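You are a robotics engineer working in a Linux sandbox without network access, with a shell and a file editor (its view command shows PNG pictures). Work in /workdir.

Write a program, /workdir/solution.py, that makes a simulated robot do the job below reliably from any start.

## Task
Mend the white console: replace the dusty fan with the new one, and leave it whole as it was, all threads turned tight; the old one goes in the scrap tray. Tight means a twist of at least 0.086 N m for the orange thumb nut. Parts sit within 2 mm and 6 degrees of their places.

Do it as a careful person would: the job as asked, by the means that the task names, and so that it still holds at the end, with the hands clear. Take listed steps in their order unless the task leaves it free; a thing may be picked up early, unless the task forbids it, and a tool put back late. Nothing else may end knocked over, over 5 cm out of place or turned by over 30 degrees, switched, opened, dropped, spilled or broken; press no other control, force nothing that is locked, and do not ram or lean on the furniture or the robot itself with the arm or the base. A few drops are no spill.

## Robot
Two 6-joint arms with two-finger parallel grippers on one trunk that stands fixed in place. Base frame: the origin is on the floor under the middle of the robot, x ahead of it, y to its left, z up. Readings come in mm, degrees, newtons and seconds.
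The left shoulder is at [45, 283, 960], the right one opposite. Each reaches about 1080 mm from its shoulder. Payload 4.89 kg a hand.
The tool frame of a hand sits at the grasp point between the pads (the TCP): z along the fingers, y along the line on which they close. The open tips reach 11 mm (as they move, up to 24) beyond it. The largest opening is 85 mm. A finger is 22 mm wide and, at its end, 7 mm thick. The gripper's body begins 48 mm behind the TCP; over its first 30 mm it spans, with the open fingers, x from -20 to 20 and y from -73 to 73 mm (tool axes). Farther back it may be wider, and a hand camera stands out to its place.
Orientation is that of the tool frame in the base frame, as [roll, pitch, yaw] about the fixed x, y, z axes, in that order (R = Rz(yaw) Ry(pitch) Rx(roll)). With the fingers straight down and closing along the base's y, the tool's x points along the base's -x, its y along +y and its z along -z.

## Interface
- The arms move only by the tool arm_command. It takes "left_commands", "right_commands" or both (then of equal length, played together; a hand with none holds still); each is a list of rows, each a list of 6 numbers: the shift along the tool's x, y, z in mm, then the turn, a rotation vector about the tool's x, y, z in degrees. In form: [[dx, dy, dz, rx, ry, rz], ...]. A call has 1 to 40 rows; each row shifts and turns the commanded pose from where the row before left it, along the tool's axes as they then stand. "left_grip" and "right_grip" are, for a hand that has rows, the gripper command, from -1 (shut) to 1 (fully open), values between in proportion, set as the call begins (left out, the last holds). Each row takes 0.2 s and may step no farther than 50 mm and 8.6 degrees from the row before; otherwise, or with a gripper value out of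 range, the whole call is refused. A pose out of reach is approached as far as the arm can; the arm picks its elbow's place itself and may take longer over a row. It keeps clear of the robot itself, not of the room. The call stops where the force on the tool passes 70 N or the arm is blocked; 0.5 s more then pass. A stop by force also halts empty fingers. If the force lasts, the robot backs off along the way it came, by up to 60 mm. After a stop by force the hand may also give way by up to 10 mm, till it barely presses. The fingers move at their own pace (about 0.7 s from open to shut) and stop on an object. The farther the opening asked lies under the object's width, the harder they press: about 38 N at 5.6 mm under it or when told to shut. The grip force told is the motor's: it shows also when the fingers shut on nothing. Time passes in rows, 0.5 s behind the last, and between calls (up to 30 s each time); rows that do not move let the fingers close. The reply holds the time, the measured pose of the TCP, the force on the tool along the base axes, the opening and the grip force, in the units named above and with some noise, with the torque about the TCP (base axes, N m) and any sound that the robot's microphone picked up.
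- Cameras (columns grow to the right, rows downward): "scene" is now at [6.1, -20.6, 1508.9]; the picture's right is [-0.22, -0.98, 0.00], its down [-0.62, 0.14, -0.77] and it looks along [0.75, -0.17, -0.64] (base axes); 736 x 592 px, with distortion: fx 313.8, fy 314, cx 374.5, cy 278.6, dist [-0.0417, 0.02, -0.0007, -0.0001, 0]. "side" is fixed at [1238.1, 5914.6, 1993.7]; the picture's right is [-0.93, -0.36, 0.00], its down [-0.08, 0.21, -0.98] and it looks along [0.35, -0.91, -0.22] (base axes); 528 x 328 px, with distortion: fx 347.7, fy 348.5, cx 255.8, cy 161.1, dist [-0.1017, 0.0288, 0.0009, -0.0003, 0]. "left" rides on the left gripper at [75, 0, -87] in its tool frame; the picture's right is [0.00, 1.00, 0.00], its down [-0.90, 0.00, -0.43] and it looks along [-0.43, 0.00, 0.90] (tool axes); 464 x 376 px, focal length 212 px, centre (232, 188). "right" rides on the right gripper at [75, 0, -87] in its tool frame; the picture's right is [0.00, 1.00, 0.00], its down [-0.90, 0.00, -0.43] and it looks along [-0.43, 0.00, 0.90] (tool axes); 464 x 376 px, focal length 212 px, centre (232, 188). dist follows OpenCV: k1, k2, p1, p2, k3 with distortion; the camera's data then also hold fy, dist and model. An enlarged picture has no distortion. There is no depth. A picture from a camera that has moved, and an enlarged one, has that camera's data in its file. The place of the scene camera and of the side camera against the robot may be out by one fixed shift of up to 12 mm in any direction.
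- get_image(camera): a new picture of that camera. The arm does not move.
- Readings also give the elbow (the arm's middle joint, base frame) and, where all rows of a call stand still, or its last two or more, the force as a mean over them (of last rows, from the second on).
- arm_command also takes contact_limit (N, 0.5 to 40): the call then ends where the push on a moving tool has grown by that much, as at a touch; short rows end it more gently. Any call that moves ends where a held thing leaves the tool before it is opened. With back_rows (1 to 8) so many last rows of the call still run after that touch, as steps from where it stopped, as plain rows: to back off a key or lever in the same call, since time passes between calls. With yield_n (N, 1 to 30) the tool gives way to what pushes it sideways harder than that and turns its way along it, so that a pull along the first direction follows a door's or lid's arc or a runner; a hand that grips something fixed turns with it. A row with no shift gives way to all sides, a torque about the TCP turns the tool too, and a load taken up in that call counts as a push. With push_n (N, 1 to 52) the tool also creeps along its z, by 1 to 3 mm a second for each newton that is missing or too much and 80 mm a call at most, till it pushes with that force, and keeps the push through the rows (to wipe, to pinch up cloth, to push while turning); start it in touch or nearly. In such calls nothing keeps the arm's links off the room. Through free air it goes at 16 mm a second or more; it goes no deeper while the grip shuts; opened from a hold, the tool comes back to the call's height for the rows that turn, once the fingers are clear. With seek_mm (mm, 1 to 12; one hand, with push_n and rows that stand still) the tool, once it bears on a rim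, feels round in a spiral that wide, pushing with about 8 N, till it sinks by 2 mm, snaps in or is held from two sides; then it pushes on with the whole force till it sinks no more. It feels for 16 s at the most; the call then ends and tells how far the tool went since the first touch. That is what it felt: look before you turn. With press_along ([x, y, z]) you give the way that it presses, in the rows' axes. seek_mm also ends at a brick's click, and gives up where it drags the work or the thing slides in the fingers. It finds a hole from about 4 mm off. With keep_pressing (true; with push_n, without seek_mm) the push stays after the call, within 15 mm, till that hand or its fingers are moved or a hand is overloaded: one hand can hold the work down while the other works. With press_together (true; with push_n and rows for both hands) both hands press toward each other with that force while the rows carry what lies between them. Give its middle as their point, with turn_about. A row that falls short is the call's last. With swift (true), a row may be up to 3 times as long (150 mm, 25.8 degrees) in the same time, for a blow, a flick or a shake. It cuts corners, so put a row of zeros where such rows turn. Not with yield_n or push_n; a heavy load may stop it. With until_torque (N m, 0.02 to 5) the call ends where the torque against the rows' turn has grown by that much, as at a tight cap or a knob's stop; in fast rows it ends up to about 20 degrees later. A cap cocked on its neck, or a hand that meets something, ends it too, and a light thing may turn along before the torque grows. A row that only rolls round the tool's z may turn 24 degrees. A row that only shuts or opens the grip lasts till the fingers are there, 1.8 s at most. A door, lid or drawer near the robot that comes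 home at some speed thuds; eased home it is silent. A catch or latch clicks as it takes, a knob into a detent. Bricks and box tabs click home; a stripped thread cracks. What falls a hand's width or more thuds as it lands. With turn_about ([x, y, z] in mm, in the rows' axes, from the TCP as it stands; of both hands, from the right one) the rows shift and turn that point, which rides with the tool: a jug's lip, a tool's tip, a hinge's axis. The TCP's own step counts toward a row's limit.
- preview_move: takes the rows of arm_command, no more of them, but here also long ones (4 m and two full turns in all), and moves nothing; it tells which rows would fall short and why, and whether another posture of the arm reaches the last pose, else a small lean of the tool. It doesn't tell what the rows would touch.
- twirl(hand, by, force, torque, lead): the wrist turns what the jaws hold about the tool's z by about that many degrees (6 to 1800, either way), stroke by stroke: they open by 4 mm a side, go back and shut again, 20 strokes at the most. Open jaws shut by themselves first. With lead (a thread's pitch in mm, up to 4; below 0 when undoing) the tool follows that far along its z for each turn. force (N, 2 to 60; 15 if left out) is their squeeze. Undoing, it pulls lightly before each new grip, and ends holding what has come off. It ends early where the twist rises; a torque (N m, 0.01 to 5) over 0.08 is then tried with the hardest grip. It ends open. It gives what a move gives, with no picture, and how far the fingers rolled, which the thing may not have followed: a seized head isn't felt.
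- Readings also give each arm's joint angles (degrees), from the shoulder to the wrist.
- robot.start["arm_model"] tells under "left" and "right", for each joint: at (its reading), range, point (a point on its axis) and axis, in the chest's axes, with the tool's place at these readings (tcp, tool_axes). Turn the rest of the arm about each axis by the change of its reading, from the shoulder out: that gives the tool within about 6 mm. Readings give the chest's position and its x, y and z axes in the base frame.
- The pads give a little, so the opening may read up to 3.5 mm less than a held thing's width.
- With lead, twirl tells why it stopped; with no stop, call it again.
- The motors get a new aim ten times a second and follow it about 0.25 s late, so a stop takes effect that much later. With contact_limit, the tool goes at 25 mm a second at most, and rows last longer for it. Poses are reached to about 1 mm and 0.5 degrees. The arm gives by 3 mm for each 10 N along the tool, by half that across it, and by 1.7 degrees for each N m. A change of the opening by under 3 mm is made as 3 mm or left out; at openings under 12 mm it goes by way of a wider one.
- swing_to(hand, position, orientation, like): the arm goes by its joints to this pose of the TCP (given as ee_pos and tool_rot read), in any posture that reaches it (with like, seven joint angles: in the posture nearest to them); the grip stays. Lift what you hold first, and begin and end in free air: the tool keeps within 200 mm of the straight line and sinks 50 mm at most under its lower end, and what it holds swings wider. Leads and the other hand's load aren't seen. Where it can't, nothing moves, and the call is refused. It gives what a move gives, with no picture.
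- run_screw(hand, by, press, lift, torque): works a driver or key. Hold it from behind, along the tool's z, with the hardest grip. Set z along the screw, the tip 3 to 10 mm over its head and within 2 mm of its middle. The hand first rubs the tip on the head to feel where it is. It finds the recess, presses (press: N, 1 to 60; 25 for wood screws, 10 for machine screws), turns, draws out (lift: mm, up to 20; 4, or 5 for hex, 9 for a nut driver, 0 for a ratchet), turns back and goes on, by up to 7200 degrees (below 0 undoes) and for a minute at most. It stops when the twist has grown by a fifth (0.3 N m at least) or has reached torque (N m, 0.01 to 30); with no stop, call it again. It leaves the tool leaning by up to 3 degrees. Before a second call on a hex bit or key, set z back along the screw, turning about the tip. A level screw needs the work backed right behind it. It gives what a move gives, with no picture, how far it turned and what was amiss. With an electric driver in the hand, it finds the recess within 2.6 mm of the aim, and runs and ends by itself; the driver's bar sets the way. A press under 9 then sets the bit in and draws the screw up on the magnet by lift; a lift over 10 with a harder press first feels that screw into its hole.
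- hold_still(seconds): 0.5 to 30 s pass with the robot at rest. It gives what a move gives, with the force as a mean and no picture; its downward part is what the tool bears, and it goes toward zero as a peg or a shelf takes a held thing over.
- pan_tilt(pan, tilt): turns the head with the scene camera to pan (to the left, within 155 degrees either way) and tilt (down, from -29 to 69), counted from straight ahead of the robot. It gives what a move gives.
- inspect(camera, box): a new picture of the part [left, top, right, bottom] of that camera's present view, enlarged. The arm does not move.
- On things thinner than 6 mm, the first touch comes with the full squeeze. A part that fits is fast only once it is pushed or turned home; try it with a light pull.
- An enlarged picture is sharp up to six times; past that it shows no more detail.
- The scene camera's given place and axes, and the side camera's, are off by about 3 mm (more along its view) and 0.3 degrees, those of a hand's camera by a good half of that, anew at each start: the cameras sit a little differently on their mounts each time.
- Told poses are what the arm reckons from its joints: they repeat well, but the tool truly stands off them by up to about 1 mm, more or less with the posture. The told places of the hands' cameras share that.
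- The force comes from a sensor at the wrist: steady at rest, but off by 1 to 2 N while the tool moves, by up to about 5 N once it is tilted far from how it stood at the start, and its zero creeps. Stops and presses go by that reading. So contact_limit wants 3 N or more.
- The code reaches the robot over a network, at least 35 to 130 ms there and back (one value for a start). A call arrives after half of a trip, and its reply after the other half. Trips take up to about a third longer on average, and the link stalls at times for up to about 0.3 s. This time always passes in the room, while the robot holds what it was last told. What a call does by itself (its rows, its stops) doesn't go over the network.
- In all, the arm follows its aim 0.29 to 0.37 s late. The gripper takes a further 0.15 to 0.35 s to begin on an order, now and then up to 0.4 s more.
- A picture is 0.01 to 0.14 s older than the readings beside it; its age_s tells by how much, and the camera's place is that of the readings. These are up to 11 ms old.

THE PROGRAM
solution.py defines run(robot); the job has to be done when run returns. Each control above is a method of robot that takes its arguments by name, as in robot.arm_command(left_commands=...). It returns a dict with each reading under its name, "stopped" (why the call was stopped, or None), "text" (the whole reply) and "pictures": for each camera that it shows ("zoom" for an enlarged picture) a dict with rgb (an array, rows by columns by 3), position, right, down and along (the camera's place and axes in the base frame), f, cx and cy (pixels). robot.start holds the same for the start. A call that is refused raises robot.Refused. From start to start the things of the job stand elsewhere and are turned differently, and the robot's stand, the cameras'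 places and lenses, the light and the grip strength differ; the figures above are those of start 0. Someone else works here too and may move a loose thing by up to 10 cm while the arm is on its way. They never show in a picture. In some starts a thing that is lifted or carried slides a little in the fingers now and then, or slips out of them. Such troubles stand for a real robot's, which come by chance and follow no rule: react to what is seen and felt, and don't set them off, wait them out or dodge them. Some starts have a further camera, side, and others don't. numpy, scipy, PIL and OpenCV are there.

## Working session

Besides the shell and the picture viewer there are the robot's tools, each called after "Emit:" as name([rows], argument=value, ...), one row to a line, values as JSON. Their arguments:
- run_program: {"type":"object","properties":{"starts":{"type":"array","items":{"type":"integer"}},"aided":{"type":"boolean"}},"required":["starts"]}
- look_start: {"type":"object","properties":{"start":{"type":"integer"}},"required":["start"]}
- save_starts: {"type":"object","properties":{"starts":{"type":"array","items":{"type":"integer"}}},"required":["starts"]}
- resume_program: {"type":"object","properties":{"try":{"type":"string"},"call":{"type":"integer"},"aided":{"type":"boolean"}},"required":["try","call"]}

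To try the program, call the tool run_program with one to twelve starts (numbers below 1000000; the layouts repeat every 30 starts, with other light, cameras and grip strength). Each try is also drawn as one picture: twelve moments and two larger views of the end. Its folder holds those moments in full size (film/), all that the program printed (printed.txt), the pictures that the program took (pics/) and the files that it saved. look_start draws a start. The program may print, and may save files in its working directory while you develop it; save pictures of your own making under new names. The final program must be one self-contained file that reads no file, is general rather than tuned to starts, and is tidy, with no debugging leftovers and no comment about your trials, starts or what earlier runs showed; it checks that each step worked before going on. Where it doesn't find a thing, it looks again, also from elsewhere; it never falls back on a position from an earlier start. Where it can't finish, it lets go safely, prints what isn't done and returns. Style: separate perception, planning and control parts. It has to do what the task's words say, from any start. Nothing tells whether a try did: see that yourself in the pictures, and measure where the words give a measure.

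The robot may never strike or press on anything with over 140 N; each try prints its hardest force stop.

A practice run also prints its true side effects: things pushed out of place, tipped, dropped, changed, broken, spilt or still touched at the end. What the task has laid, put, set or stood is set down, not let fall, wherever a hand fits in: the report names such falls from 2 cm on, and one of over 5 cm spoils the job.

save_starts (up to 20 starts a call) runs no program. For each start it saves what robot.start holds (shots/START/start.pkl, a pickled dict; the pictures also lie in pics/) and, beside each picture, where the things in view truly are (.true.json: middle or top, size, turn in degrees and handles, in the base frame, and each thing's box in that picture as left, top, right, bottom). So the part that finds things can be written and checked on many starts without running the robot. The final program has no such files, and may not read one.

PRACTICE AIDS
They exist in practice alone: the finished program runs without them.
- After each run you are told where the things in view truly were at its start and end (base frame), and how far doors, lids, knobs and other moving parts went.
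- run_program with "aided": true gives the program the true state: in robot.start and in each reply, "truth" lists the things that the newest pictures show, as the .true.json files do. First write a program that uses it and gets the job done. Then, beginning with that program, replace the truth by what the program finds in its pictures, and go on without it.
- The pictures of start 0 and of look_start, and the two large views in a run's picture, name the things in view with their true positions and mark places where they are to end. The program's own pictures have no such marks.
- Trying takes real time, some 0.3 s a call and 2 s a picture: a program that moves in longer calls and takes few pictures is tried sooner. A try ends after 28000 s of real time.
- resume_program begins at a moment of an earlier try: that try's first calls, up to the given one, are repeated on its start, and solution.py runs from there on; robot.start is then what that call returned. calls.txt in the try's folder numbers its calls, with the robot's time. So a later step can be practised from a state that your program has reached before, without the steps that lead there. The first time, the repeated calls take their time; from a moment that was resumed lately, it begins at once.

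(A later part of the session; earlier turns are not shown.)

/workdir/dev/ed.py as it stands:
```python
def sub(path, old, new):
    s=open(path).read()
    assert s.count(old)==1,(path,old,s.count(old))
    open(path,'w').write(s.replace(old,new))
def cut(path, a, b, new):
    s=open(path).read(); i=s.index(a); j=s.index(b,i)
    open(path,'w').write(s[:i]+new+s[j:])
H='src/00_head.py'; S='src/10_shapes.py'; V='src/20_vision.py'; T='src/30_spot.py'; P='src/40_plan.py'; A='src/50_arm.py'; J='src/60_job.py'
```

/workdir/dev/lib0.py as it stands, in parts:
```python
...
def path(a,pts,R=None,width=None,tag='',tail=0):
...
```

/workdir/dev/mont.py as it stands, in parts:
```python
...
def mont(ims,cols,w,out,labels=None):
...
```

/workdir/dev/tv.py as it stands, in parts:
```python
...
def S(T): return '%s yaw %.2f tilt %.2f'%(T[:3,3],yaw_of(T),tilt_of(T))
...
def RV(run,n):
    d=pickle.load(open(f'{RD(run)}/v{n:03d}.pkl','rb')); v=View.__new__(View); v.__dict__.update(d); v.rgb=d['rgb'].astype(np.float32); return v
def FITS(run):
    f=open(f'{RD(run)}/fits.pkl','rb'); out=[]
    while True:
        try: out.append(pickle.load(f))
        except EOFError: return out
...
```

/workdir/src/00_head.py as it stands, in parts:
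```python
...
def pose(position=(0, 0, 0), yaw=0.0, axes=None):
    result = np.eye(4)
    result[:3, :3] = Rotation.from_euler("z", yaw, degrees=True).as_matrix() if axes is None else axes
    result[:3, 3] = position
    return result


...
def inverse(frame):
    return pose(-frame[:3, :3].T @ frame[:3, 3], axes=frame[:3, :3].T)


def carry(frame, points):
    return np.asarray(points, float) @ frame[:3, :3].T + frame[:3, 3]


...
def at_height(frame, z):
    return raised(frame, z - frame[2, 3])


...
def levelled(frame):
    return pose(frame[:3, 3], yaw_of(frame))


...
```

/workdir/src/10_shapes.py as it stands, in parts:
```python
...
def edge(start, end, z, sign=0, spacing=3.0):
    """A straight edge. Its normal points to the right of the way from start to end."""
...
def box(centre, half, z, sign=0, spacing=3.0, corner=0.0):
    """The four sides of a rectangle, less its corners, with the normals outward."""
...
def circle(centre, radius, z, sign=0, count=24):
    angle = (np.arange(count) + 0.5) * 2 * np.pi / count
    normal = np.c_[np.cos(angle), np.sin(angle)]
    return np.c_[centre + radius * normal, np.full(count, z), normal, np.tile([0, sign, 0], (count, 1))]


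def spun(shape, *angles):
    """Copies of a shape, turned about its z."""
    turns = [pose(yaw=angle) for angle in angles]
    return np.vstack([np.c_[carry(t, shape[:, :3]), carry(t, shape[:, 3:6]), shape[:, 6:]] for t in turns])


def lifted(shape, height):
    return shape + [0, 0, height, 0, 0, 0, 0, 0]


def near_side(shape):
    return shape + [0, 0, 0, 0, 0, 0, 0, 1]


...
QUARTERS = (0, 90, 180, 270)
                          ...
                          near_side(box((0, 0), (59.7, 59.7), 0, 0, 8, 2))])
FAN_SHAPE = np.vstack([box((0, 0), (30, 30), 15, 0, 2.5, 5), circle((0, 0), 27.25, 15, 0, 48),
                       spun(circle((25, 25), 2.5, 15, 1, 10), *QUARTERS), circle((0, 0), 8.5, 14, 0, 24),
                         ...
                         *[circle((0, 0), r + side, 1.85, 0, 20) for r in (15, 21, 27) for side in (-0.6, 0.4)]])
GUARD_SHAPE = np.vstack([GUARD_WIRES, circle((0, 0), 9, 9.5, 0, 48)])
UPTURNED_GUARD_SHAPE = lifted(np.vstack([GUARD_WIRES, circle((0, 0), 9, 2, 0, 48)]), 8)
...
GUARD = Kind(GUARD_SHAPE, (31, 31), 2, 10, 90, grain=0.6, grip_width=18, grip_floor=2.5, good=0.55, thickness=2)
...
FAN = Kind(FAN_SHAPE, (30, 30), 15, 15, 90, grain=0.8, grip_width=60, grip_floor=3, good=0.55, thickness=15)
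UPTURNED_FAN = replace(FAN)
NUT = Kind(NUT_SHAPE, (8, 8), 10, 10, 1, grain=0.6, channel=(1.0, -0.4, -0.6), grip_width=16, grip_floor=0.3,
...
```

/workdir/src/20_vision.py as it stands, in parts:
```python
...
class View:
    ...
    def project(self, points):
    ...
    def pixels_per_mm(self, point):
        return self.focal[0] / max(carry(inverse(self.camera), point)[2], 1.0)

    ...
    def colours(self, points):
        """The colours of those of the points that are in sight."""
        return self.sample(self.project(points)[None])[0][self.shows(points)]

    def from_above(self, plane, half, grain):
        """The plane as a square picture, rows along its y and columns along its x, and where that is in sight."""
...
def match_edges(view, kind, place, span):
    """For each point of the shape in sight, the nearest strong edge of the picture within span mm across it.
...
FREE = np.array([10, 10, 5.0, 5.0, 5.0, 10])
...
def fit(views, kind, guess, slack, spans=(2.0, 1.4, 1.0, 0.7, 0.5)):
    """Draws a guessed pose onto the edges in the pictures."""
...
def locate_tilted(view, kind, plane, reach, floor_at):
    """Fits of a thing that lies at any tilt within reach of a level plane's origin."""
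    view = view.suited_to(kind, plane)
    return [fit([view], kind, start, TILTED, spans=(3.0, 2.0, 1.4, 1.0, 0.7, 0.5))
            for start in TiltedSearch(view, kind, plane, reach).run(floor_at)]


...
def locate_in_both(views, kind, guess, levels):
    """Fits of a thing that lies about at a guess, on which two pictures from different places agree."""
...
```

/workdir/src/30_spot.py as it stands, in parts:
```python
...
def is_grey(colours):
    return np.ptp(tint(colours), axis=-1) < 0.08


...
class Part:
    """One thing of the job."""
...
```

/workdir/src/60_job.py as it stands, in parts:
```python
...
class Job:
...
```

```bash
cd /workdir && cut -c1-230 runs/046_start73/log.txt | grep -v "TRUE [^n]" | sed -n '1,400p' | awk '/turn_over/,0' ; python3 - <<'E'
exec(open('dev/tv.py').read())
ns=(1,2,3,4,7,8,9,10)
ims=[np.clip(255*(RV('046',n).rgb[:,:,::-1]/255)**.6,0,255).astype(np.uint8) for n in ns]
mont(ims,4,500,'dev/t.png',[str(n) for n in ns])
E
```

```text
turn_over new fan t290 #131
present new fan t290 #131
  #132 t293  n8 {} [-256.82  -61.78   50.4 ] y-166.41 t0.08 j-109 F [-0.3, -0.1, -0.2] Tz -0.01 w 60.1 42.6 
      TRUE new fan [-256.8  -61.6   28. ] y-76.11 t0.16 tilt 0 {}
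  #133 t295  n6 {} [-160.69  -26.6   100.33] y-165.83 t25.25 j-126 F [1.0, -0.5, 1.1] Tz 0.02 w 60.1 42.8 
      TRUE new fan [-166.84  -28.47   67.75] y-76.11 t0.16 tilt 25 {}
measure_held  t295 #133
  #134 view 3 zoom
    fit v3 FAN [-170.07  -28.84   79.79] y-165.79 t25.15 vs guess [-0.33  0.12  0.03  0.21 -0.2   0.03] q [0.96, 0.96, 0.96, 0.96] seen 0.74 0.4s
    held [ 0.12  0.12  0.41  0.2  -0.1   0.02]
  #135 t297 LEFT n5 {} [-698.46  212.43  334.09] y108.89 t0.29 [ -52.  -15.    0.  102.   87.   90. -168.] F [-0.1, 0.2, -0.2] FR [1.0, -0.3, 1.0] w 85.2 0.0 
  #136 t300 LEFT n11 {'t_grip': -0.18} [-444.7   -98.4   332.99] y104.99 t0.16 [   8.  -23.    0.  107.   84.   90. -112.] F [0.2, 0.1, -0.5] FR [1.1, -0.4, 1.0] w 35.2 0.2 
  #137 t302 LEFT n9 {} [-233.86  -45.31  120.53] y104.29 t64.55 [   8.   28.    0.  141.  231.   70. -100.] F [1.1, 0.2, 0.2] FR [0.6, -0.2, 0.9] w 35.2 0.0 
  #138 t305 LEFT n9 {'_limit': 6} [-203.05  -37.33  103.65] y104.29 t64.55 [ 10.  33.   0. 135. 231.  71. -99.] F [1.2, 0.1, 0.2] FR [1.1, -0.4, 0.8] w 35.2 0.1 
  #139 t306 LEFT n1 {'t_grip': -0.61} [-202.21  -37.9   103.94] y104.29 t64.65 [ 10.  33.   0. 135. 231.  72. -99.] F [1.3, -0.1, 0.4] FR [1.0, -0.6, -0.4] w 16.4 0.0 
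  #140 t308 LEFT n1 {'t_grip': -1.0} [-202.49  -37.47  104.24] y104.29 t64.75 [ 10.  33.   0. 135. 231.  71. -99.] F [2.1, -1.0, 1.9] FR [0.3, 0.4, -0.7] w 14.8 43.3 
      TRUE new fan [-167.55  -27.77   66.75] y-76.11 t0.16 tilt 25 {}
  #141 t309  n1 {'t_grip': 0.6} [-160.97  -26.6   100.13] y-165.83 t25.15 j-126 F [1.4, -0.7, 1.3] Tz 0.02 w 68.8 0.1 
      TRUE new fan [-167.55  -27.77   66.75] y-76.11 t0.16 tilt 25 {}
  #142 t310  n3 {} [-132.03  -18.99  163.96] y-165.53 t25.35 j-128 F [1.3, -0.4, 1.2] Tz 0.03 w 68.8 0.1 
  #143 t313 LEFT n8 {} [-202.63  -37.75  103.85] y-75.71 t64.55 [ 10.  33.   0. 135. 231.  71.  81.] F [1.5, 0.0, -0.2] FR [1.3, -0.6, 1.0] w 14.8 42.5 
      TRUE new fan [-167.56  -29.18   65.75] y103.89 t0.16 tilt 155 {}
take_back new fan t313 #143
  #144 t314  n2 {'t_grip': 1.0} [-130.76  -18.85  162.65] y-166.03 t25.45 j-128 F [1.1, -0.5, 0.8] Tz 0.01 w 85.2 0.1 
  #145 view 4 zoom
    fit v4 UPTURNED_FAN [-170.44  -29.92   78.91] y-165.80 t25.60 vs guess [ 0.72  0.21 -0.79 -0.04 -0.15  0.07] q [0.77, 0.38, 0.18] seen 0.72 0.1s
  #146 t316  n3 {'t_grip': 0.67} [-154.56  -26.15  121.92] y-166.03 t25.45 j-127 F [1.3, -0.7, 1.1] Tz 0.02 w 71.2 0.0 
  #147 t317  n3 {'_limit': 6} [-153.79  -25.1   113.72] y-165.53 t25.45 j-127 F [1.0, -0.6, 1.7] Tz 0.02 w 71.2 0.0 
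  #148 t319  n7 {'_limit': 6} [-160.9   -26.53   99.63] y-165.53 t25.45 j-127 F [1.8, -0.6, 1.1] Tz 0.03 w 71.2 0.1 
  #149 t320  n1 {'t_grip': 0.45} [-160.76  -26.53   99.73] y-165.73 t25.86 j-127 F [1.2, -1.2, 1.9] Tz 0.01 w 61.2 0.3 
  #150 t322  n1 {'t_grip': -1.0} [-160.41  -27.3    99.83] y-165.43 t25.75 j-127 F [1.4, -1.7, 2.8] Tz 0.24 w 60.1 42.7 
      TRUE new fan [-167.56  -29.18   65.75] y103.89 t0.16 tilt 154 {}
  #151 t324 LEFT n1 {'t_grip': -0.23} [-202.77  -37.47  103.85] y-75.71 t64.86 [ 10.  33.   0. 135. 231.  71.  82.] F [1.7, 0.1, 0.3] FR [1.1, -0.6, 1.3] w 32.8 0.0 
  #152 t325 LEFT n2 {} [-233.72  -45.45  118.73] y-75.71 t64.86 [  8.  28.   0. 140. 232.  69.  81.] F [1.6, 0.0, -0.2] FR [0.9, -0.1, 1.4] w 32.8 0.2 
  #153 t327 LEFT n9 {} [-446.25  -99.38  333.59] y-75.21 t0.35 [  8. -23.   0. 107.  84.  90.  68.] F [0.5, 0.1, 0.1] FR [1.5, -0.6, 1.3] w 32.8 0.0 
  #154 t330 LEFT n11 {} [-698.03  212.43  333.89] y-135.11 t0.36 [-52. -15.   0. 102.  87.  90. -52.] F [0.7, -0.1, -0.5] FR [1.3, -0.6, 1.0] w 32.8 0.1 
  #155 t332  n6 {} [-170.35  -30.12   50.06] y-165.81 t0.29 j-116 F [-0.1, 0.7, 0.8] Tz -0.01 w 60.1 42.9 
      TRUE new fan [-171.18  -29.94   26.76] y103.89 t0.16 tilt 180 {}
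lay_aside  t332 #155
survey  t332 #155
  #156 t335  n9 {} [-170.42  -30.19   49.86] y-0.01 t0.23 j78 F [-0.2, 0.2, 0.2] Tz -0.01 w 60.1 41.7 
      TRUE new fan [-170.48  -30.65   26.76] y-90.11 t0.16 tilt 180 {}
  #157 t336  n5 {} [-129.39    1.3   160.22] y0.09 t0.23 j75 F [-0.3, 0.0, -0.6] Tz -0.02 w 60.1 42.7 
      TRUE new fan [-129.86    1.26  136.62] y-90.11 t0.16 tilt 180 {}
  #158 view 5
  #159 t339  n8 {} [-390.33  -49.9   161.49] y0.09 t0.29 j95 F [0.1, -0.1, 0.0] Tz -0.02 w 60.1 42.8 
      TRUE new fan [-389.46  -49.87  138.29] y-90.11 t0.16 tilt 180 {}
  #160 view 6
    [('hatch', '[255.69 -36.21 -67.88] y-0.01 t0.02'), ('dust filter', '[-424.32  -88.13  -77.81] y-0.01 t0.02'), ('guard', '[-244.  -60.  -68.] y-0.00 t0.00'), ('first nut', '[-160.32  -68.16  -67.83] y-0.01 t0.02'), ('second nut
  #161 t342  n5 {} [-403.79   32.33   50.79] y-0.01 t0.20 j95 F [-0.4, 0.4, 0.4] Tz 0.0 w 60.1 42.8 
      TRUE new fan [-403.7    32.02   27.19] y-90.11 t0.16 tilt 180 {}
measure_held  t342 #161
  #162 view 7 zoom
    fit v7 UPTURNED_FAN [-403.61   32.31   27.72] y-0.13 t0.14 vs guess [ 0.03  0.09  0.28  0.05 -0.26 -0.17] q [0.66, 0.65, 0.65, 0.56] seen 0.75 0.3s
    held [ 0.28  0.09 -0.28  0.05 -0.11 -0.17]
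set_down  t342 #162
  #163 t344  n4 {} [-403.89   31.87  -24.91] y-0.01 t0.12 j95 F [-0.1, -0.2, 0.2] Tz -0.01 w 60.1 42.6 
      TRUE new fan [-403.87   31.9   -47.81] y-90.11 t0.16 tilt 180 {}
  #164 t347  n18 {'_limit': 4.0} [-404.17   32.18  -53.71] y-0.01 t0.12 j95 F [-0.1, -0.1, 2.1] Tz -0.01 w 60.1 42.3 stopped in row 14 touch
      TRUE new fan [-403.94   31.86  -76.81] y-90.11 t0.16 tilt 180 {}
  #165 t348  n1 {'t_grip': 0.67} [-404.24   32.1   -53.71] y-0.01 t0.12 j95 F [0.0, 0.0, 1.0] Tz -0.01 w 70.9 0.0 
      TRUE new fan [-403.94   31.86  -76.81] y-90.11 t0.16 tilt 180 {}
  #166 t350  n2 {} [-403.96   31.8   -23.61] y-0.01 t0.12 j95 F [0.2, 0.6, 0.2] Tz -0.02 w 70.9 0.0 
  #167 t351  n3 {} [-403.37   32.19   50.59] y-0.01 t0.12 j95 F [0.2, 0.3, -0.5] Tz -0.02 w 70.9 0.0 
  #168 t352  n4 {'t_grip': 1.0} [-328.48   32.55   50.52] y-0.01 t0.37 j90 F [-0.7, 0.1, -0.2] Tz -0.01 w 85.2 0.1 
  #169 view 8 zoom
  #170 t354  n4 {'t_grip': 1.0} [-404.29   32.41   51.09] y-0.51 t0.20 j96 F [-0.3, -0.6, 0.3] Tz -0.01 w 85.2 0.0 
  #171 view 9 zoom
  #172 t356  n5 {'t_grip': 1.0} [-402.76   32.43  160.89] y-0.01 t0.45 j95 F [0.2, 0.3, 0.6] Tz 0.0 w 85.2 0.0 
  #173 view 10
=== fan [-403.94   31.86  -76.81] y-90.11 t0.16 tilt 180
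let_go  t356 #173
  #174 t357  n2 {} [-402.46   32.7   201.39] y-0.01 t0.37 j95 F [-0.5, -0.3, 0.5] Tz -0.01 w 85.2 0.1 
```

View /workdir/dev/t.png

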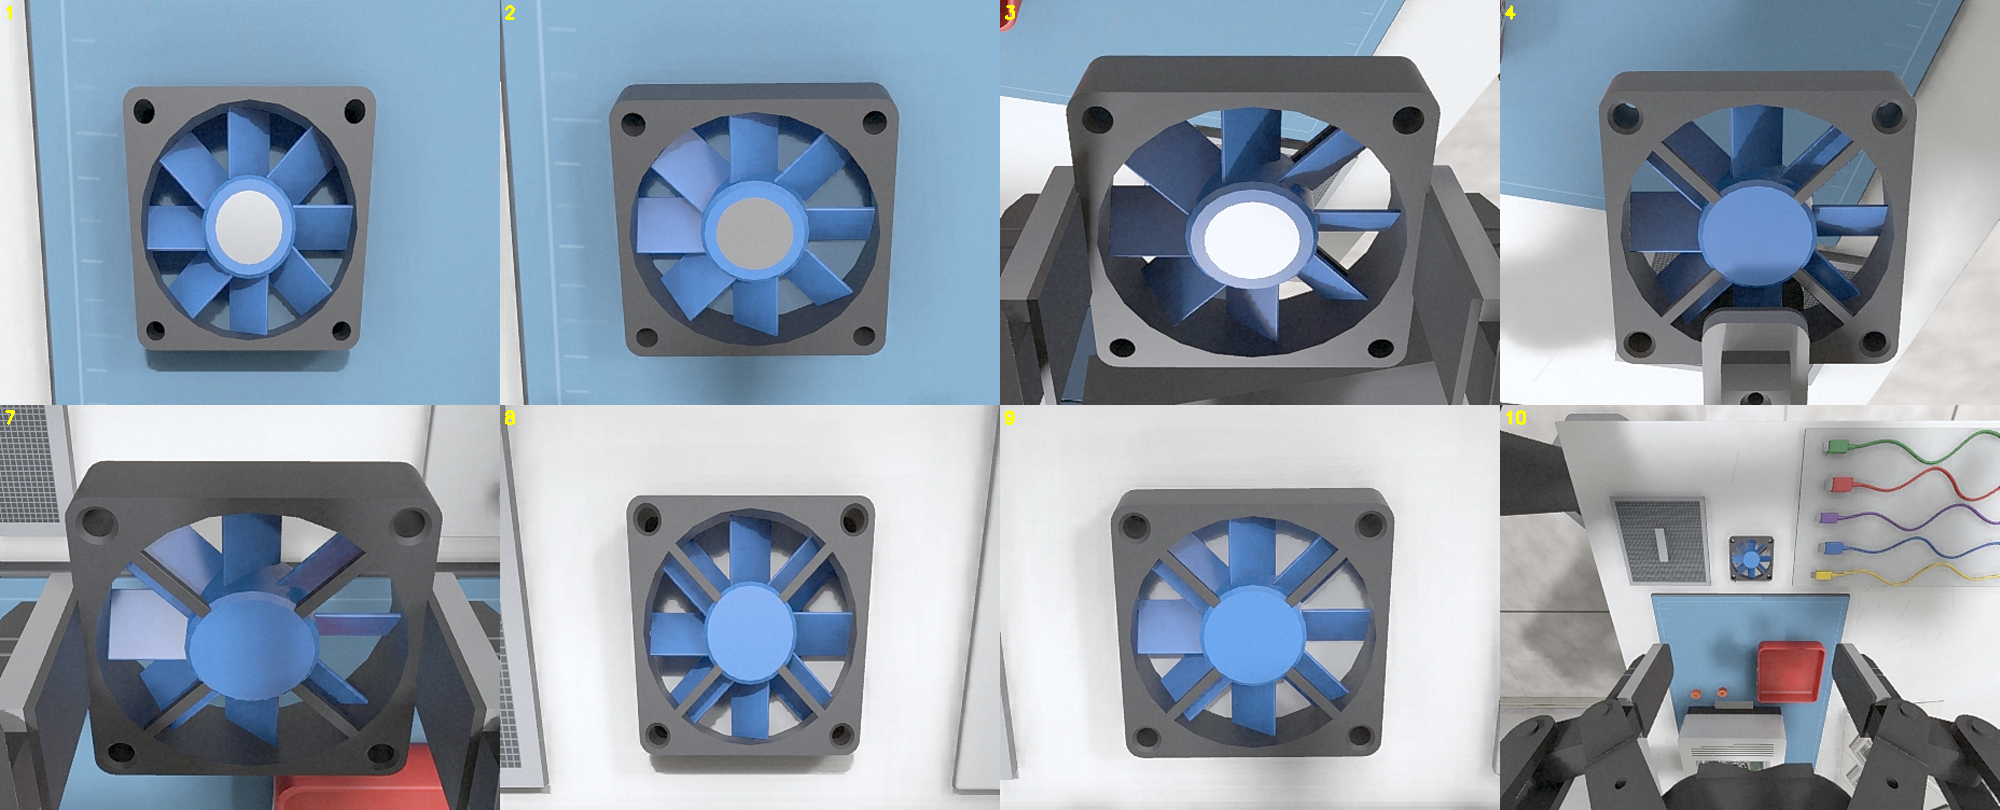

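```bash
cd /workdir && python3 - <<'E'
exec(open('dev/tv.py').read())
v=RV('046',9); F=[f for f in FITS('046')]
c=v.console; place=c@pose((-403.94,31.86,-76.9),-0.11)
f=fit([v],FAN,place,FREE); place=f.place; print(S(inverse(c)@place),f.quality)
vs=[RV('046',8),v]
ps=[fit([x],FAN,place,FREE).place for x in vs]
def off(shape):
    k=replace(FAN,shape=shape); out=[]
    for x,p in zip(vs,ps):
        pts,px,ac,w=match_edges(x,k,p,0.9); r=((px-x.project(carry(p,pts)))*ac).sum(1)/x.pixels_per_mm(p[:3,3])
        out.append((round(float(np.median(r[w>0.2])),2) if (w>0.2).any() else None,round(float(np.std(r[w>0.2])),2),round(float((w>0.2).mean()),2)))
    return out
for r in (2.5,3,3.5): print('hole',r,off(spun(circle((25,25),r,15,0,16),*QUARTERS)))
for z in (13,14,15):
  for r in (10,11): print('hub',r,z,off(circle((0,0),r,z,0,32)))
for z in (14,15):
  for h in (1,1.5): print('strut',h,z,off(spun(np.vstack([edge((26,h),(13,h),z,0,2),edge((13,-h),(26,-h),z,0,2)]),45,135,225,315)))
im,_=v.from_above(ps[1]@pose((0,0,15)),35,0.1)
cv2.imwrite('dev/t.png',np.clip(255*(im[:,:,::-1]/255)**.6,0,255).astype(np.uint8))
E
```

```text
[-403.62   32.59  -76.96] yaw -0.14 tilt 0.17 0.8207547169811321
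hole 2.5 [(-0.03, 0.11, 1.0), (-0.02, 0.26, 1.0)]
hole 3 [(0.46, 0.46, 1.0), (-0.06, 0.51, 1.0)]
hole 3.5 [(-0.07, 0.03, 1.0), (-0.06, 0.13, 0.95)]
hub 10 13 [(None, nan, 0.0), (0.45, 0.2, 0.44)]
hub 11 13 [(0.1, 0.03, 1.0), (0.58, 0.41, 1.0)]
hub 10 14 [(None, nan, 0.0), (0.77, 0.11, 0.44)]
hub 11 14 [(0.03, 0.03, 1.0), (0.12, 0.34, 1.0)]
hub 10 15 [(None, nan, 0.0), (0.9, 0.01, 0.09)]
hub 11 15 [(-0.02, 0.03, 1.0), (-0.01, 0.04, 1.0)]
strut 1 14 [(0.17, 0.06, 1.0), (0.36, 0.23, 1.0)]
strut 1.5 14 [(-0.4, 0.07, 1.0), (-0.11, 0.11, 1.0)]
strut 1 15 [(0.15, 0.06, 1.0), (0.19, 0.1, 1.0)]
strut 1.5 15 [(-0.41, 0.07, 1.0), (0.08, 0.29, 1.0)]
numpy/_core/_methods.py:222: RuntimeWarning: Degrees of freedom <= 0 for slice
  ret = _var(a, axis=axis, dtype=dtype, out=out, ddof=ddof,
numpy/_core/_methods.py:180: RuntimeWarning: invalid value encountered in divide
  arrmean = um.true_divide(arrmean, div, out=arrmean,
numpy/_core/_methods.py:214: RuntimeWarning: invalid value encountered in scalar divide
  ret = ret.dtype.type(ret / rcount)
```

View /workdir/dev/t.png

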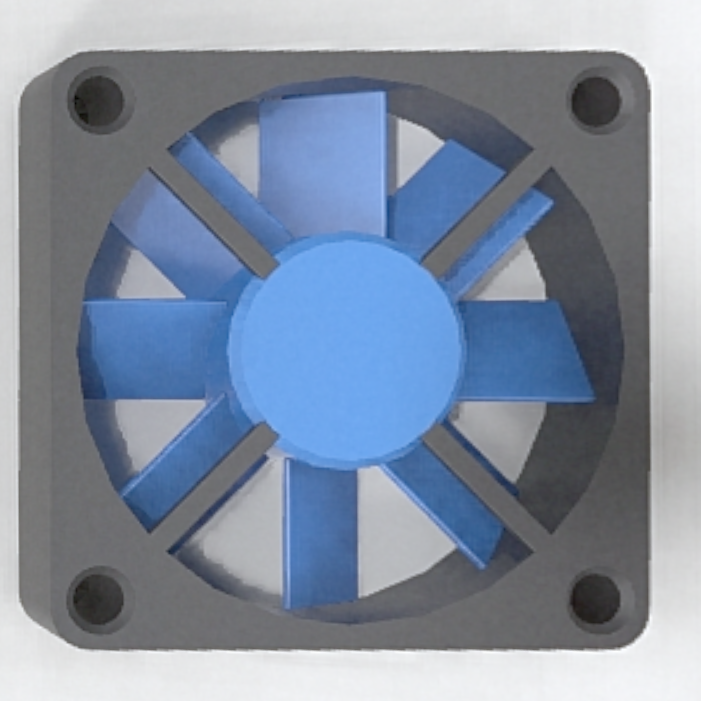

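```bash
cd /workdir && python3 - <<'E'
exec(open('dev/ed.py').read())
cut(S,'FAN_SHAPE = ','GUARD_SHAPE = ','''FAN_FRAME = np.vstack([box((0, 0), (30, 30), 15, 0, 2.5, 5), circle((0, 0), 27.25, 15, 0, 48),
                       near_side(box((0, 0), (30, 30), 0, 0, 2.5, 5))])
FAN_SHAPE = np.vstack([FAN_FRAME, spun(circle((25, 25), 2.5, 15, 1, 10), *QUARTERS), circle((0, 0), 8.5, 14, 0, 24)])
UPTURNED_FAN_SHAPE = np.vstack([FAN_FRAME, spun(circle((25, 25), 3.45, 15, 0, 10), *QUARTERS),
                                circle((0, 0), 11, 15, 0, 24), spokes(13, 26, 1.15, 15)])
GUARD_WIRES = np.vstack([spun(box((25, 25), (6, 6), 2, 0, 1.5, 3), *QUARTERS), spokes(12, 27, 1.5, 2),
                         spun(circle((25, 25), 2.5, 2, 0, 10), *QUARTERS),
                         *[circle((0, 0), r + side, 1.85, 0, 20) for r in (15, 21, 27) for side in (-0.6, 0.4)]])
''')
sub(S,'''def lifted(shape, height):''','''def spokes(inner, outer, half, z):
    """Both sides of four bars along the diagonals."""
    return spun(np.vstack([edge((inner, y), (outer, y), z, 0, 2) for y in (-half, half)]), 45, 135, 225, 315)


def lifted(shape, height):''')
sub(S,'UPTURNED_FAN = replace(FAN)','UPTURNED_FAN = replace(FAN, shape=UPTURNED_FAN_SHAPE)')
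E
cat > dev/t11.py <<'E'
exec(open('dev/tv.py').read())
from multiprocessing import Pool
def work(d):
    run=os.path.basename(d); out=[]
    try: F=FITS(run)
    except Exception: return out
    for a,b in zip(F,F[1:]):
        if a[1]==b[1]=='FAN' and b[0]==a[0]+1 and len(a[2])>3 and len(a[2])==len(b[2]) and a[3][0]==14:
            vs=[RV(run,a[0]),RV(run,b[0])]
            g=a[2][-7]; lv=[x[2,3] for x in a[2][:-7]]
            t=min([x for x in vs[1].truth or [] if ' fan' in x['name'] and 'centre' in x],key=lambda x:np.hypot(*(x['centre'][:2]-g[:2,3])))
            r=[max([f.merit for f in locate_in_both(vs,kind,g,lv)],default=0) for kind in (FAN,UPTURNED_FAN)]
            out.append((run,a[0],t['name'],t.get('tilt'),np.round(r,3),round(r[0]-r[1],3)))
    return out
if __name__=='__main__':
    vs=[RV('046',8),RV('046',9)]; g=vs[0].console@pose((-403.94,31.86,-76.9),-0.11)
    print([max([f.merit for f in locate_in_both(vs,kind,g,[g[2,3]])],default=0) for kind in (FAN,UPTURNED_FAN)])
    with Pool(2) as p:
        res=[x for o in p.map(work,sorted(glob.glob('runs/04[12]_start*'))) for x in o]
    for x in res: print(*x)
E
time python3 dev/t11.py
```

```text
[np.float64(0.8288016667524841), np.float64(0.9763033474417889)]
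041_start53 25 dusty fan 0 [0.99 0.65] 0.345
041_start53 26 dusty fan 0 [0.5  0.34] 0.162
041_start53 27 new fan 0 [0.99 0.65] 0.339
041_start53 59 dusty fan 0 [0.99 0.65] 0.34
041_start54 25 dusty fan 0 [1.   0.67] 0.327
041_start54 26 dusty fan 0 [0.5  0.34] 0.154
041_start54 27 new fan 0 [0.99 0.66] 0.328
041_start54 59 dusty fan 0 [0.99 0.65] 0.34
041_start55 25 dusty fan 0 [0.99 0.66] 0.333
041_start55 26 dusty fan 0 [0.5  0.34] 0.159
041_start55 27 new fan 0 [0.99 0.64] 0.358
041_start55 59 dusty fan 0 [0.99 0.65] 0.337
041_start56 25 dusty fan 0 [0.99 0.65] 0.344
041_start56 26 dusty fan 0 [0.5  0.32] 0.178
041_start56 27 new fan 13 [0.98 0.64] 0.343
041_start56 59 dusty fan 0 [0.99 0.64] 0.351
041_start58 25 dusty fan 0 [0.98 0.65] 0.339
041_start58 26 dusty fan 0 [0.5  0.33] 0.167
041_start58 27 new fan 0 [0.98 0.63] 0.351
041_start58 59 dusty fan 0 [1.   0.66] 0.336
041_start59 25 dusty fan 0 [0.99 0.65] 0.344
041_start59 26 dusty fan 0 [0.5  0.33] 0.17
041_start59 27 new fan 0 [0.98 0.64] 0.346
041_start59 62 dusty fan 0 [0.99 0.66] 0.334
041_start60 25 dusty fan 0 [1.   0.65] 0.344
041_start60 26 dusty fan 0 [0.5  0.33] 0.166
041_start60 27 new fan 0 [0.98 0.64] 0.341
041_start60 66 dusty fan 0 [0.99 0.65] 0.337
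041_start61 25 dusty fan 0 [0.99 0.67] 0.328
041_start61 26 dusty fan 0 [0.5  0.34] 0.154
041_start61 27 new fan 0 [0.97 0.64] 0.329
041_start61 59 dusty fan 0 [0.99 0.67] 0.319
041_start62 25 dusty fan 0 [1.   0.65] 0.342
041_start62 26 dusty fan 0 [0.5  0.34] 0.164
041_start62 27 new fan 0 [0.99 0.63] 0.353
041_start62 63 dusty fan 0 [0.99 0.64] 0.342
041_start63 25 dusty fan 0 [0.99 0.67] 0.316
041_start63 26 dusty fan 0 [0.5  0.35] 0.146
041_start63 27 new fan 10 [0.93 0.61] 0.317
041_start63 59 dusty fan 0 [0.99 0.66] 0.333
041_start64 28 dusty fan 0 [0.98 0.65] 0.334
041_start64 29 dusty fan 0 [0.5  0.34] 0.163
041_start64 30 new fan 0 [0.99 0.65] 0.34
041_start64 62 dusty fan 0 [0.99 0.65] 0.338
041_start65 25 dusty fan 0 [0.99 0.66] 0.333
041_start65 26 dusty fan 0 [0.5  0.33] 0.167
041_start65 27 new fan 0 [0.99 0.66] 0.333
041_start65 66 dusty fan 0 [0.99 0.66] 0.326
042_start66 29 dusty fan 0 [0.99 0.64] 0.347
042_start66 30 dusty fan 0 [0.5  0.33] 0.17
042_start66 31 new fan 0 [0.96 0.64] 0.315
042_start66 63 dusty fan 0 [0.98 0.65] 0.333
042_start67 28 dusty fan 0 [0.99 0.64] 0.356
042_start67 29 dusty fan 0 [0.5  0.32] 0.179
042_start67 30 new fan 0 [0.97 0.63] 0.341
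042_start67 62 dusty fan 0 [0.99 0.63] 0.359
042_start68 28 dusty fan 0 [0.98 0.65] 0.326
042_start68 29 dusty fan 0 [0.5  0.34] 0.158
042_start68 30 new fan 0 [0.98 0.65] 0.329
042_start68 62 dusty fan 0 [0.99 0.66] 0.337
042_start69 25 dusty fan 0 [0.99 0.66] 0.336
042_start69 26 dusty fan 0 [0.5  0.34] 0.158
042_start69 27 new fan 0 [0.96 0.64] 0.323
042_start69 59 dusty fan 0 [0.99 0.65] 0.339
042_start70 25 dusty fan 0 [0.99 0.65] 0.339
042_start70 26 dusty fan 0 [0.5  0.33] 0.167
042_start70 27 new fan 14 [0.94 0.6 ] 0.339
042_start70 66 dusty fan 0 [0.99 0.65] 0.334
042_start71 28 dusty fan 0 [0.99 0.63] 0.362
042_start71 29 dusty fan 0 [0.5  0.32] 0.181
042_start71 30 new fan 0 [0.98 0.64] 0.333
042_start71 62 dusty fan 0 [0.99 0.64] 0.348
042_start72 28 dusty fan 0 [0.98 0.63] 0.355
042_start72 29 dusty fan 0 [0.5  0.32] 0.177
042_start72 30 new fan 0 [0.99 0.66] 0.325
042_start72 62 dusty fan 0 [0.99 0.65] 0.346
042_start74 25 dusty fan 0 [0.99 0.66] 0.326
042_start74 26 dusty fan 0 [0.5  0.34] 0.155
042_start74 27 new fan 0 [0.99 0.65] 0.343
042_start75 25 dusty fan 0 [0.99 0.66] 0.33
042_start75 26 dusty fan 0 [0.5  0.34] 0.162
042_start75 27 new fan 0 [0.98 0.65] 0.331
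042_start75 59 dusty fan 0 [0.98 0.65] 0.335
042_start76 28 dusty fan 0 [0.99 0.66] 0.33
042_start76 29 dusty fan 0 [0.5  0.34] 0.157
042_start76 30 new fan 0 [0.99 0.66] 0.339
042_start76 62 dusty fan 0 [0.98 0.65] 0.331
042_start77 25 dusty fan 0 [0.99 0.65] 0.342
042_start77 26 dusty fan 0 [0.5  0.34] 0.162
042_start77 27 new fan 17 [0.96 0.64] 0.325
042_start77 59 dusty fan 0 [0.99 0.65] 0.347
real	1m44.568s
user	3m10.723s
sys	0m3.276s
```

```bash
cd /workdir && grep -n -A32 "slipped out" runs/042_start74/log.txt | cut -c1-200 | head -60; python3 - <<'E'
exec(open('dev/tv.py').read())
ns=(35,36,37,44)
ims=[np.clip(255*(RV('042_start74',n).rgb[:,:,::-1]/255)**.8,0,255).astype(np.uint8) for n in ns]
mont(ims,2,800,'dev/t.png',[str(n) for n in ns])
E
```

```text
388:!! lower_over_seat Mishap the guard slipped out of the fingers
389:!! put_in Mishap the guard slipped out of the fingers
390-put_in guard t386 #200
391-take guard t386 #200
392-find guard t386 #200
393-  #201 t388  n5 {'t_grip': 1.0} [103.67  39.81 159.91] y0.21 t0.16 j54 F [-0.4, 0.4, -0.2] Tz -0.02 w 85.2 0.1 
394-  #202 view 35
395-    fit v35 GUARD [172.16  65.44 -64.84] y-21.54 t5.33 vs guess [105.9   25.55  13.37   4.77  -2.54 -21.45] q [0.72, 0.71, 0.69, 0.64] seen 1.00 1.1s
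396-examine guard t388 #202
397-  #203 t394  n11 {'t_grip': 1.0} [ 242.89 -210.97   79.65] y-62.22 t29.94 j94 F [-0.8, -0.5, 1.0] Tz 0.02 w 85.2 0.0 
398-  #204 view 36 zoom
399-  #205 t396  n4 {'t_grip': 1.0} [ 216.42 -131.69   79.68] y-62.22 t29.97 j102 F [-1.1, -0.8, 0.8] Tz 0.01 w 85.2 0.1 
400-  #206 view 37 zoom
401-    fit v36 GUARD [238.33 -73.43 -27.47] y-45.99 t2.21 vs guess [13.38  3.72 -0.17  0.39 -2.23  7.57] q [0.3, 0.28, 0.26, 0.26] seen 0.99 0.5s
402-    fit v37 GUARD [243.31 -68.48 -39.26] y-46.36 t63.88 vs guess [ 12.36  10.68 -11.96  39.39  50.54 -13.81] q [0.3, 0.26, 0.25, 0.25] seen 1.00 0.5s
403-examine guard t396 #206
404-  #207 t399  n8 {} [ 216.57 -131.83   79.58] y126.29 t29.83 j-86 F [-1.5, -0.6, 0.7] Tz -0.01 w 85.2 0.1 
405-  #208 t401  n4 {'t_grip': 1.0} [187.19 -54.44  80.41] y117.58 t30.13 j-71 F [-0.8, -0.8, 0.7] Tz 0.04 w 85.2 0.0 
406-  #209 view 38 zoom
407-  #210 t402  n4 {'t_grip': 1.0} [ 215.79 -132.18   79.58] y118.18 t29.84 j-78 F [-0.4, -0.1, 0.6] Tz 0.01 w 85.2 0.1 
408-  #211 view 39 zoom
409-    fit v38 GUARD [231.11 -72.94 -33.11] y134.88 t3.26 vs guess [-8.69  1.78 -5.82 -2.33 -2.29  8.39] q [0.27, 0.26, 0.26, 0.25] seen 0.99 0.4s
410-    fit v39 GUARD [227.04 -64.76 -38.16] y122.17 t59.81 vs guess [  0.3    0.2  -10.88 -42.37 -42.81 -21.3 ] q [0.29, 0.28, 0.27, 0.27] seen 1.00 0.4s
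411-examine guard t402 #211
412-  #212 t406  n7 {} [ 215.57 -132.11   79.78] y-46.41 t29.96 j86 F [-0.8, -0.7, 0.3] Tz 0.02 w 85.2 0.1 
413-  #213 t407  n4 {'t_grip': 1.0} [ 266.49 -194.57   79.32] y-53.91 t30.08 j85 F [-0.9, -0.4, 0.8] Tz 0.0 w 85.2 0.0 
414-  #214 view 40 zoom
415-  #215 t409  n4 {'t_grip': 1.0} [ 227.14 -121.47   79.46] y-54.41 t30.08 j94 F [-1.1, -1.2, 0.3] Tz 0.04 w 85.2 0.0 
416-  #216 view 41 zoom
417-    fit v40 GUARD [246.88 -56.69 -48.73] y-39.70 t36.61 vs guess [ 10.69   6.51 -21.42  22.65  28.76   1.99] q [0.27, 0.25, 0.25, 0.25] seen 0.99 0.4s
418-    fit v41 GUARD [245.6  -60.34 -30.01] y-45.54 t2.44 vs guess [12.53  3.1  -2.71  0.89 -2.33  2.47] q [0.31, 0.28, 0.26, 0.24] seen 0.93 0.4s
419-examine guard t409 #216
420-  #217 t412  n8 {} [ 227.56 -120.76   80.06] y134.09 t29.75 j-94 F [-1.4, -0.3, 1.1] Tz -0.01 w 85.2 0.0 
421-  #218 t414  n4 {'t_grip': 1.0} [188.84 -48.3   79.71] y125.39 t30.07 j-78 F [-1.2, -1.5, 0.6] Tz 0.05 w 85.2 0.1 
```

View /workdir/dev/t.png

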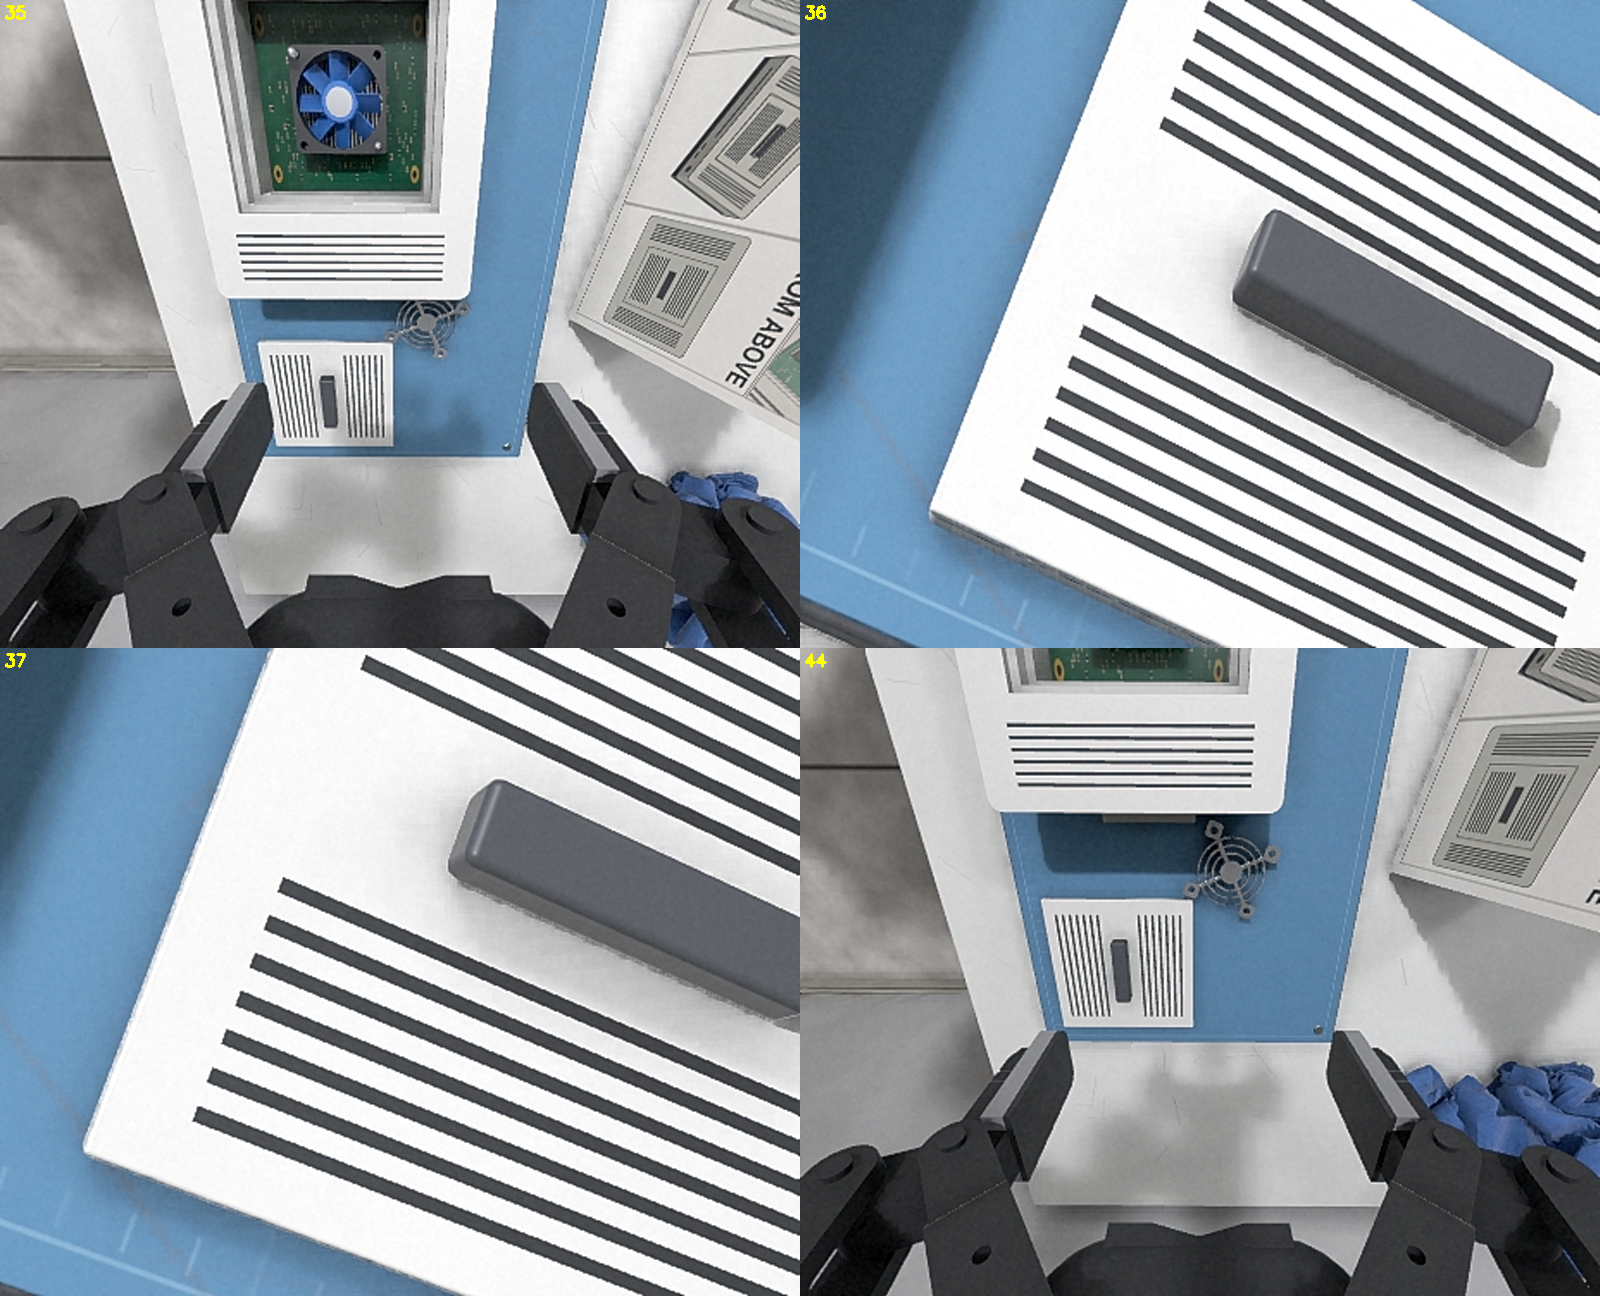

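```bash
cd /workdir && python3 - <<'E'
exec(open('dev/tv.py').read())
v=RV('042_start74',35); f=[x for x in FITS('042_start74') if x[0]==35][0]
for z,r in ((10,4),(6,3),(6,4)):
    p=Part('g',GUARD,is_grey,circle((0,0),r,z))
    print(z,r,[(round(q,2),round(float(is_grey(v.colours(carry(pl,p.marks[:,:3]))).mean()),2)) for pl,q,s in f[5][:5]])
E
```

```text
10 4 [(0.72, 1.0), (0.71, 1.0), (0.69, 1.0), (0.64, 1.0), (0.62, 0.75)]
6 3 [(0.72, 1.0), (0.71, 1.0), (0.69, 1.0), (0.64, 1.0), (0.62, 1.0)]
6 4 [(0.72, 1.0), (0.71, 1.0), (0.69, 1.0), (0.64, 1.0), (0.62, 1.0)]
```

```bash
cd /workdir && python3 - <<'E'
exec(open('dev/tv.py').read())
v=RV('042_start74',35); c=v.console; top=c[2,3]
job=Job.__new__(Job); job.console=c
fs=locate_tilted(v,GUARD,at_height(levelled(v.tool),top-30),120,job.floor_at)
for f in sorted(fs,key=lambda f:-f.merit)[:8]: print(S(inverse(c)@f.place),round(f.quality,2),round(f.seen,2),round(f.merit,2))
E
```

```text
[173.51  65.87 -67.81] yaw 68.58 tilt 7.15 0.73 1.0 0.73
[220.71   9.1  -35.07] yaw -163.47 tilt 61.73 0.71 1.0 0.71
[211.66 -53.18 -22.77] yaw -157.48 tilt 46.96 0.71 1.0 0.71
[218.35 -57.76 -33.52] yaw -159.09 tilt 49.54 0.71 1.0 0.71
[171.53  64.39 -63.87] yaw -19.64 tilt 8.76 0.7 1.0 0.7
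[223.09 -56.25 -39.58] yaw -164.85 tilt 55.38 0.7 1.0 0.7
[222.   -60.59 -35.45] yaw 178.00 tilt 52.71 0.7 1.0 0.7
[222.99 -59.62 -39.35] yaw -156.67 tilt 49.66 0.7 1.0 0.7
```

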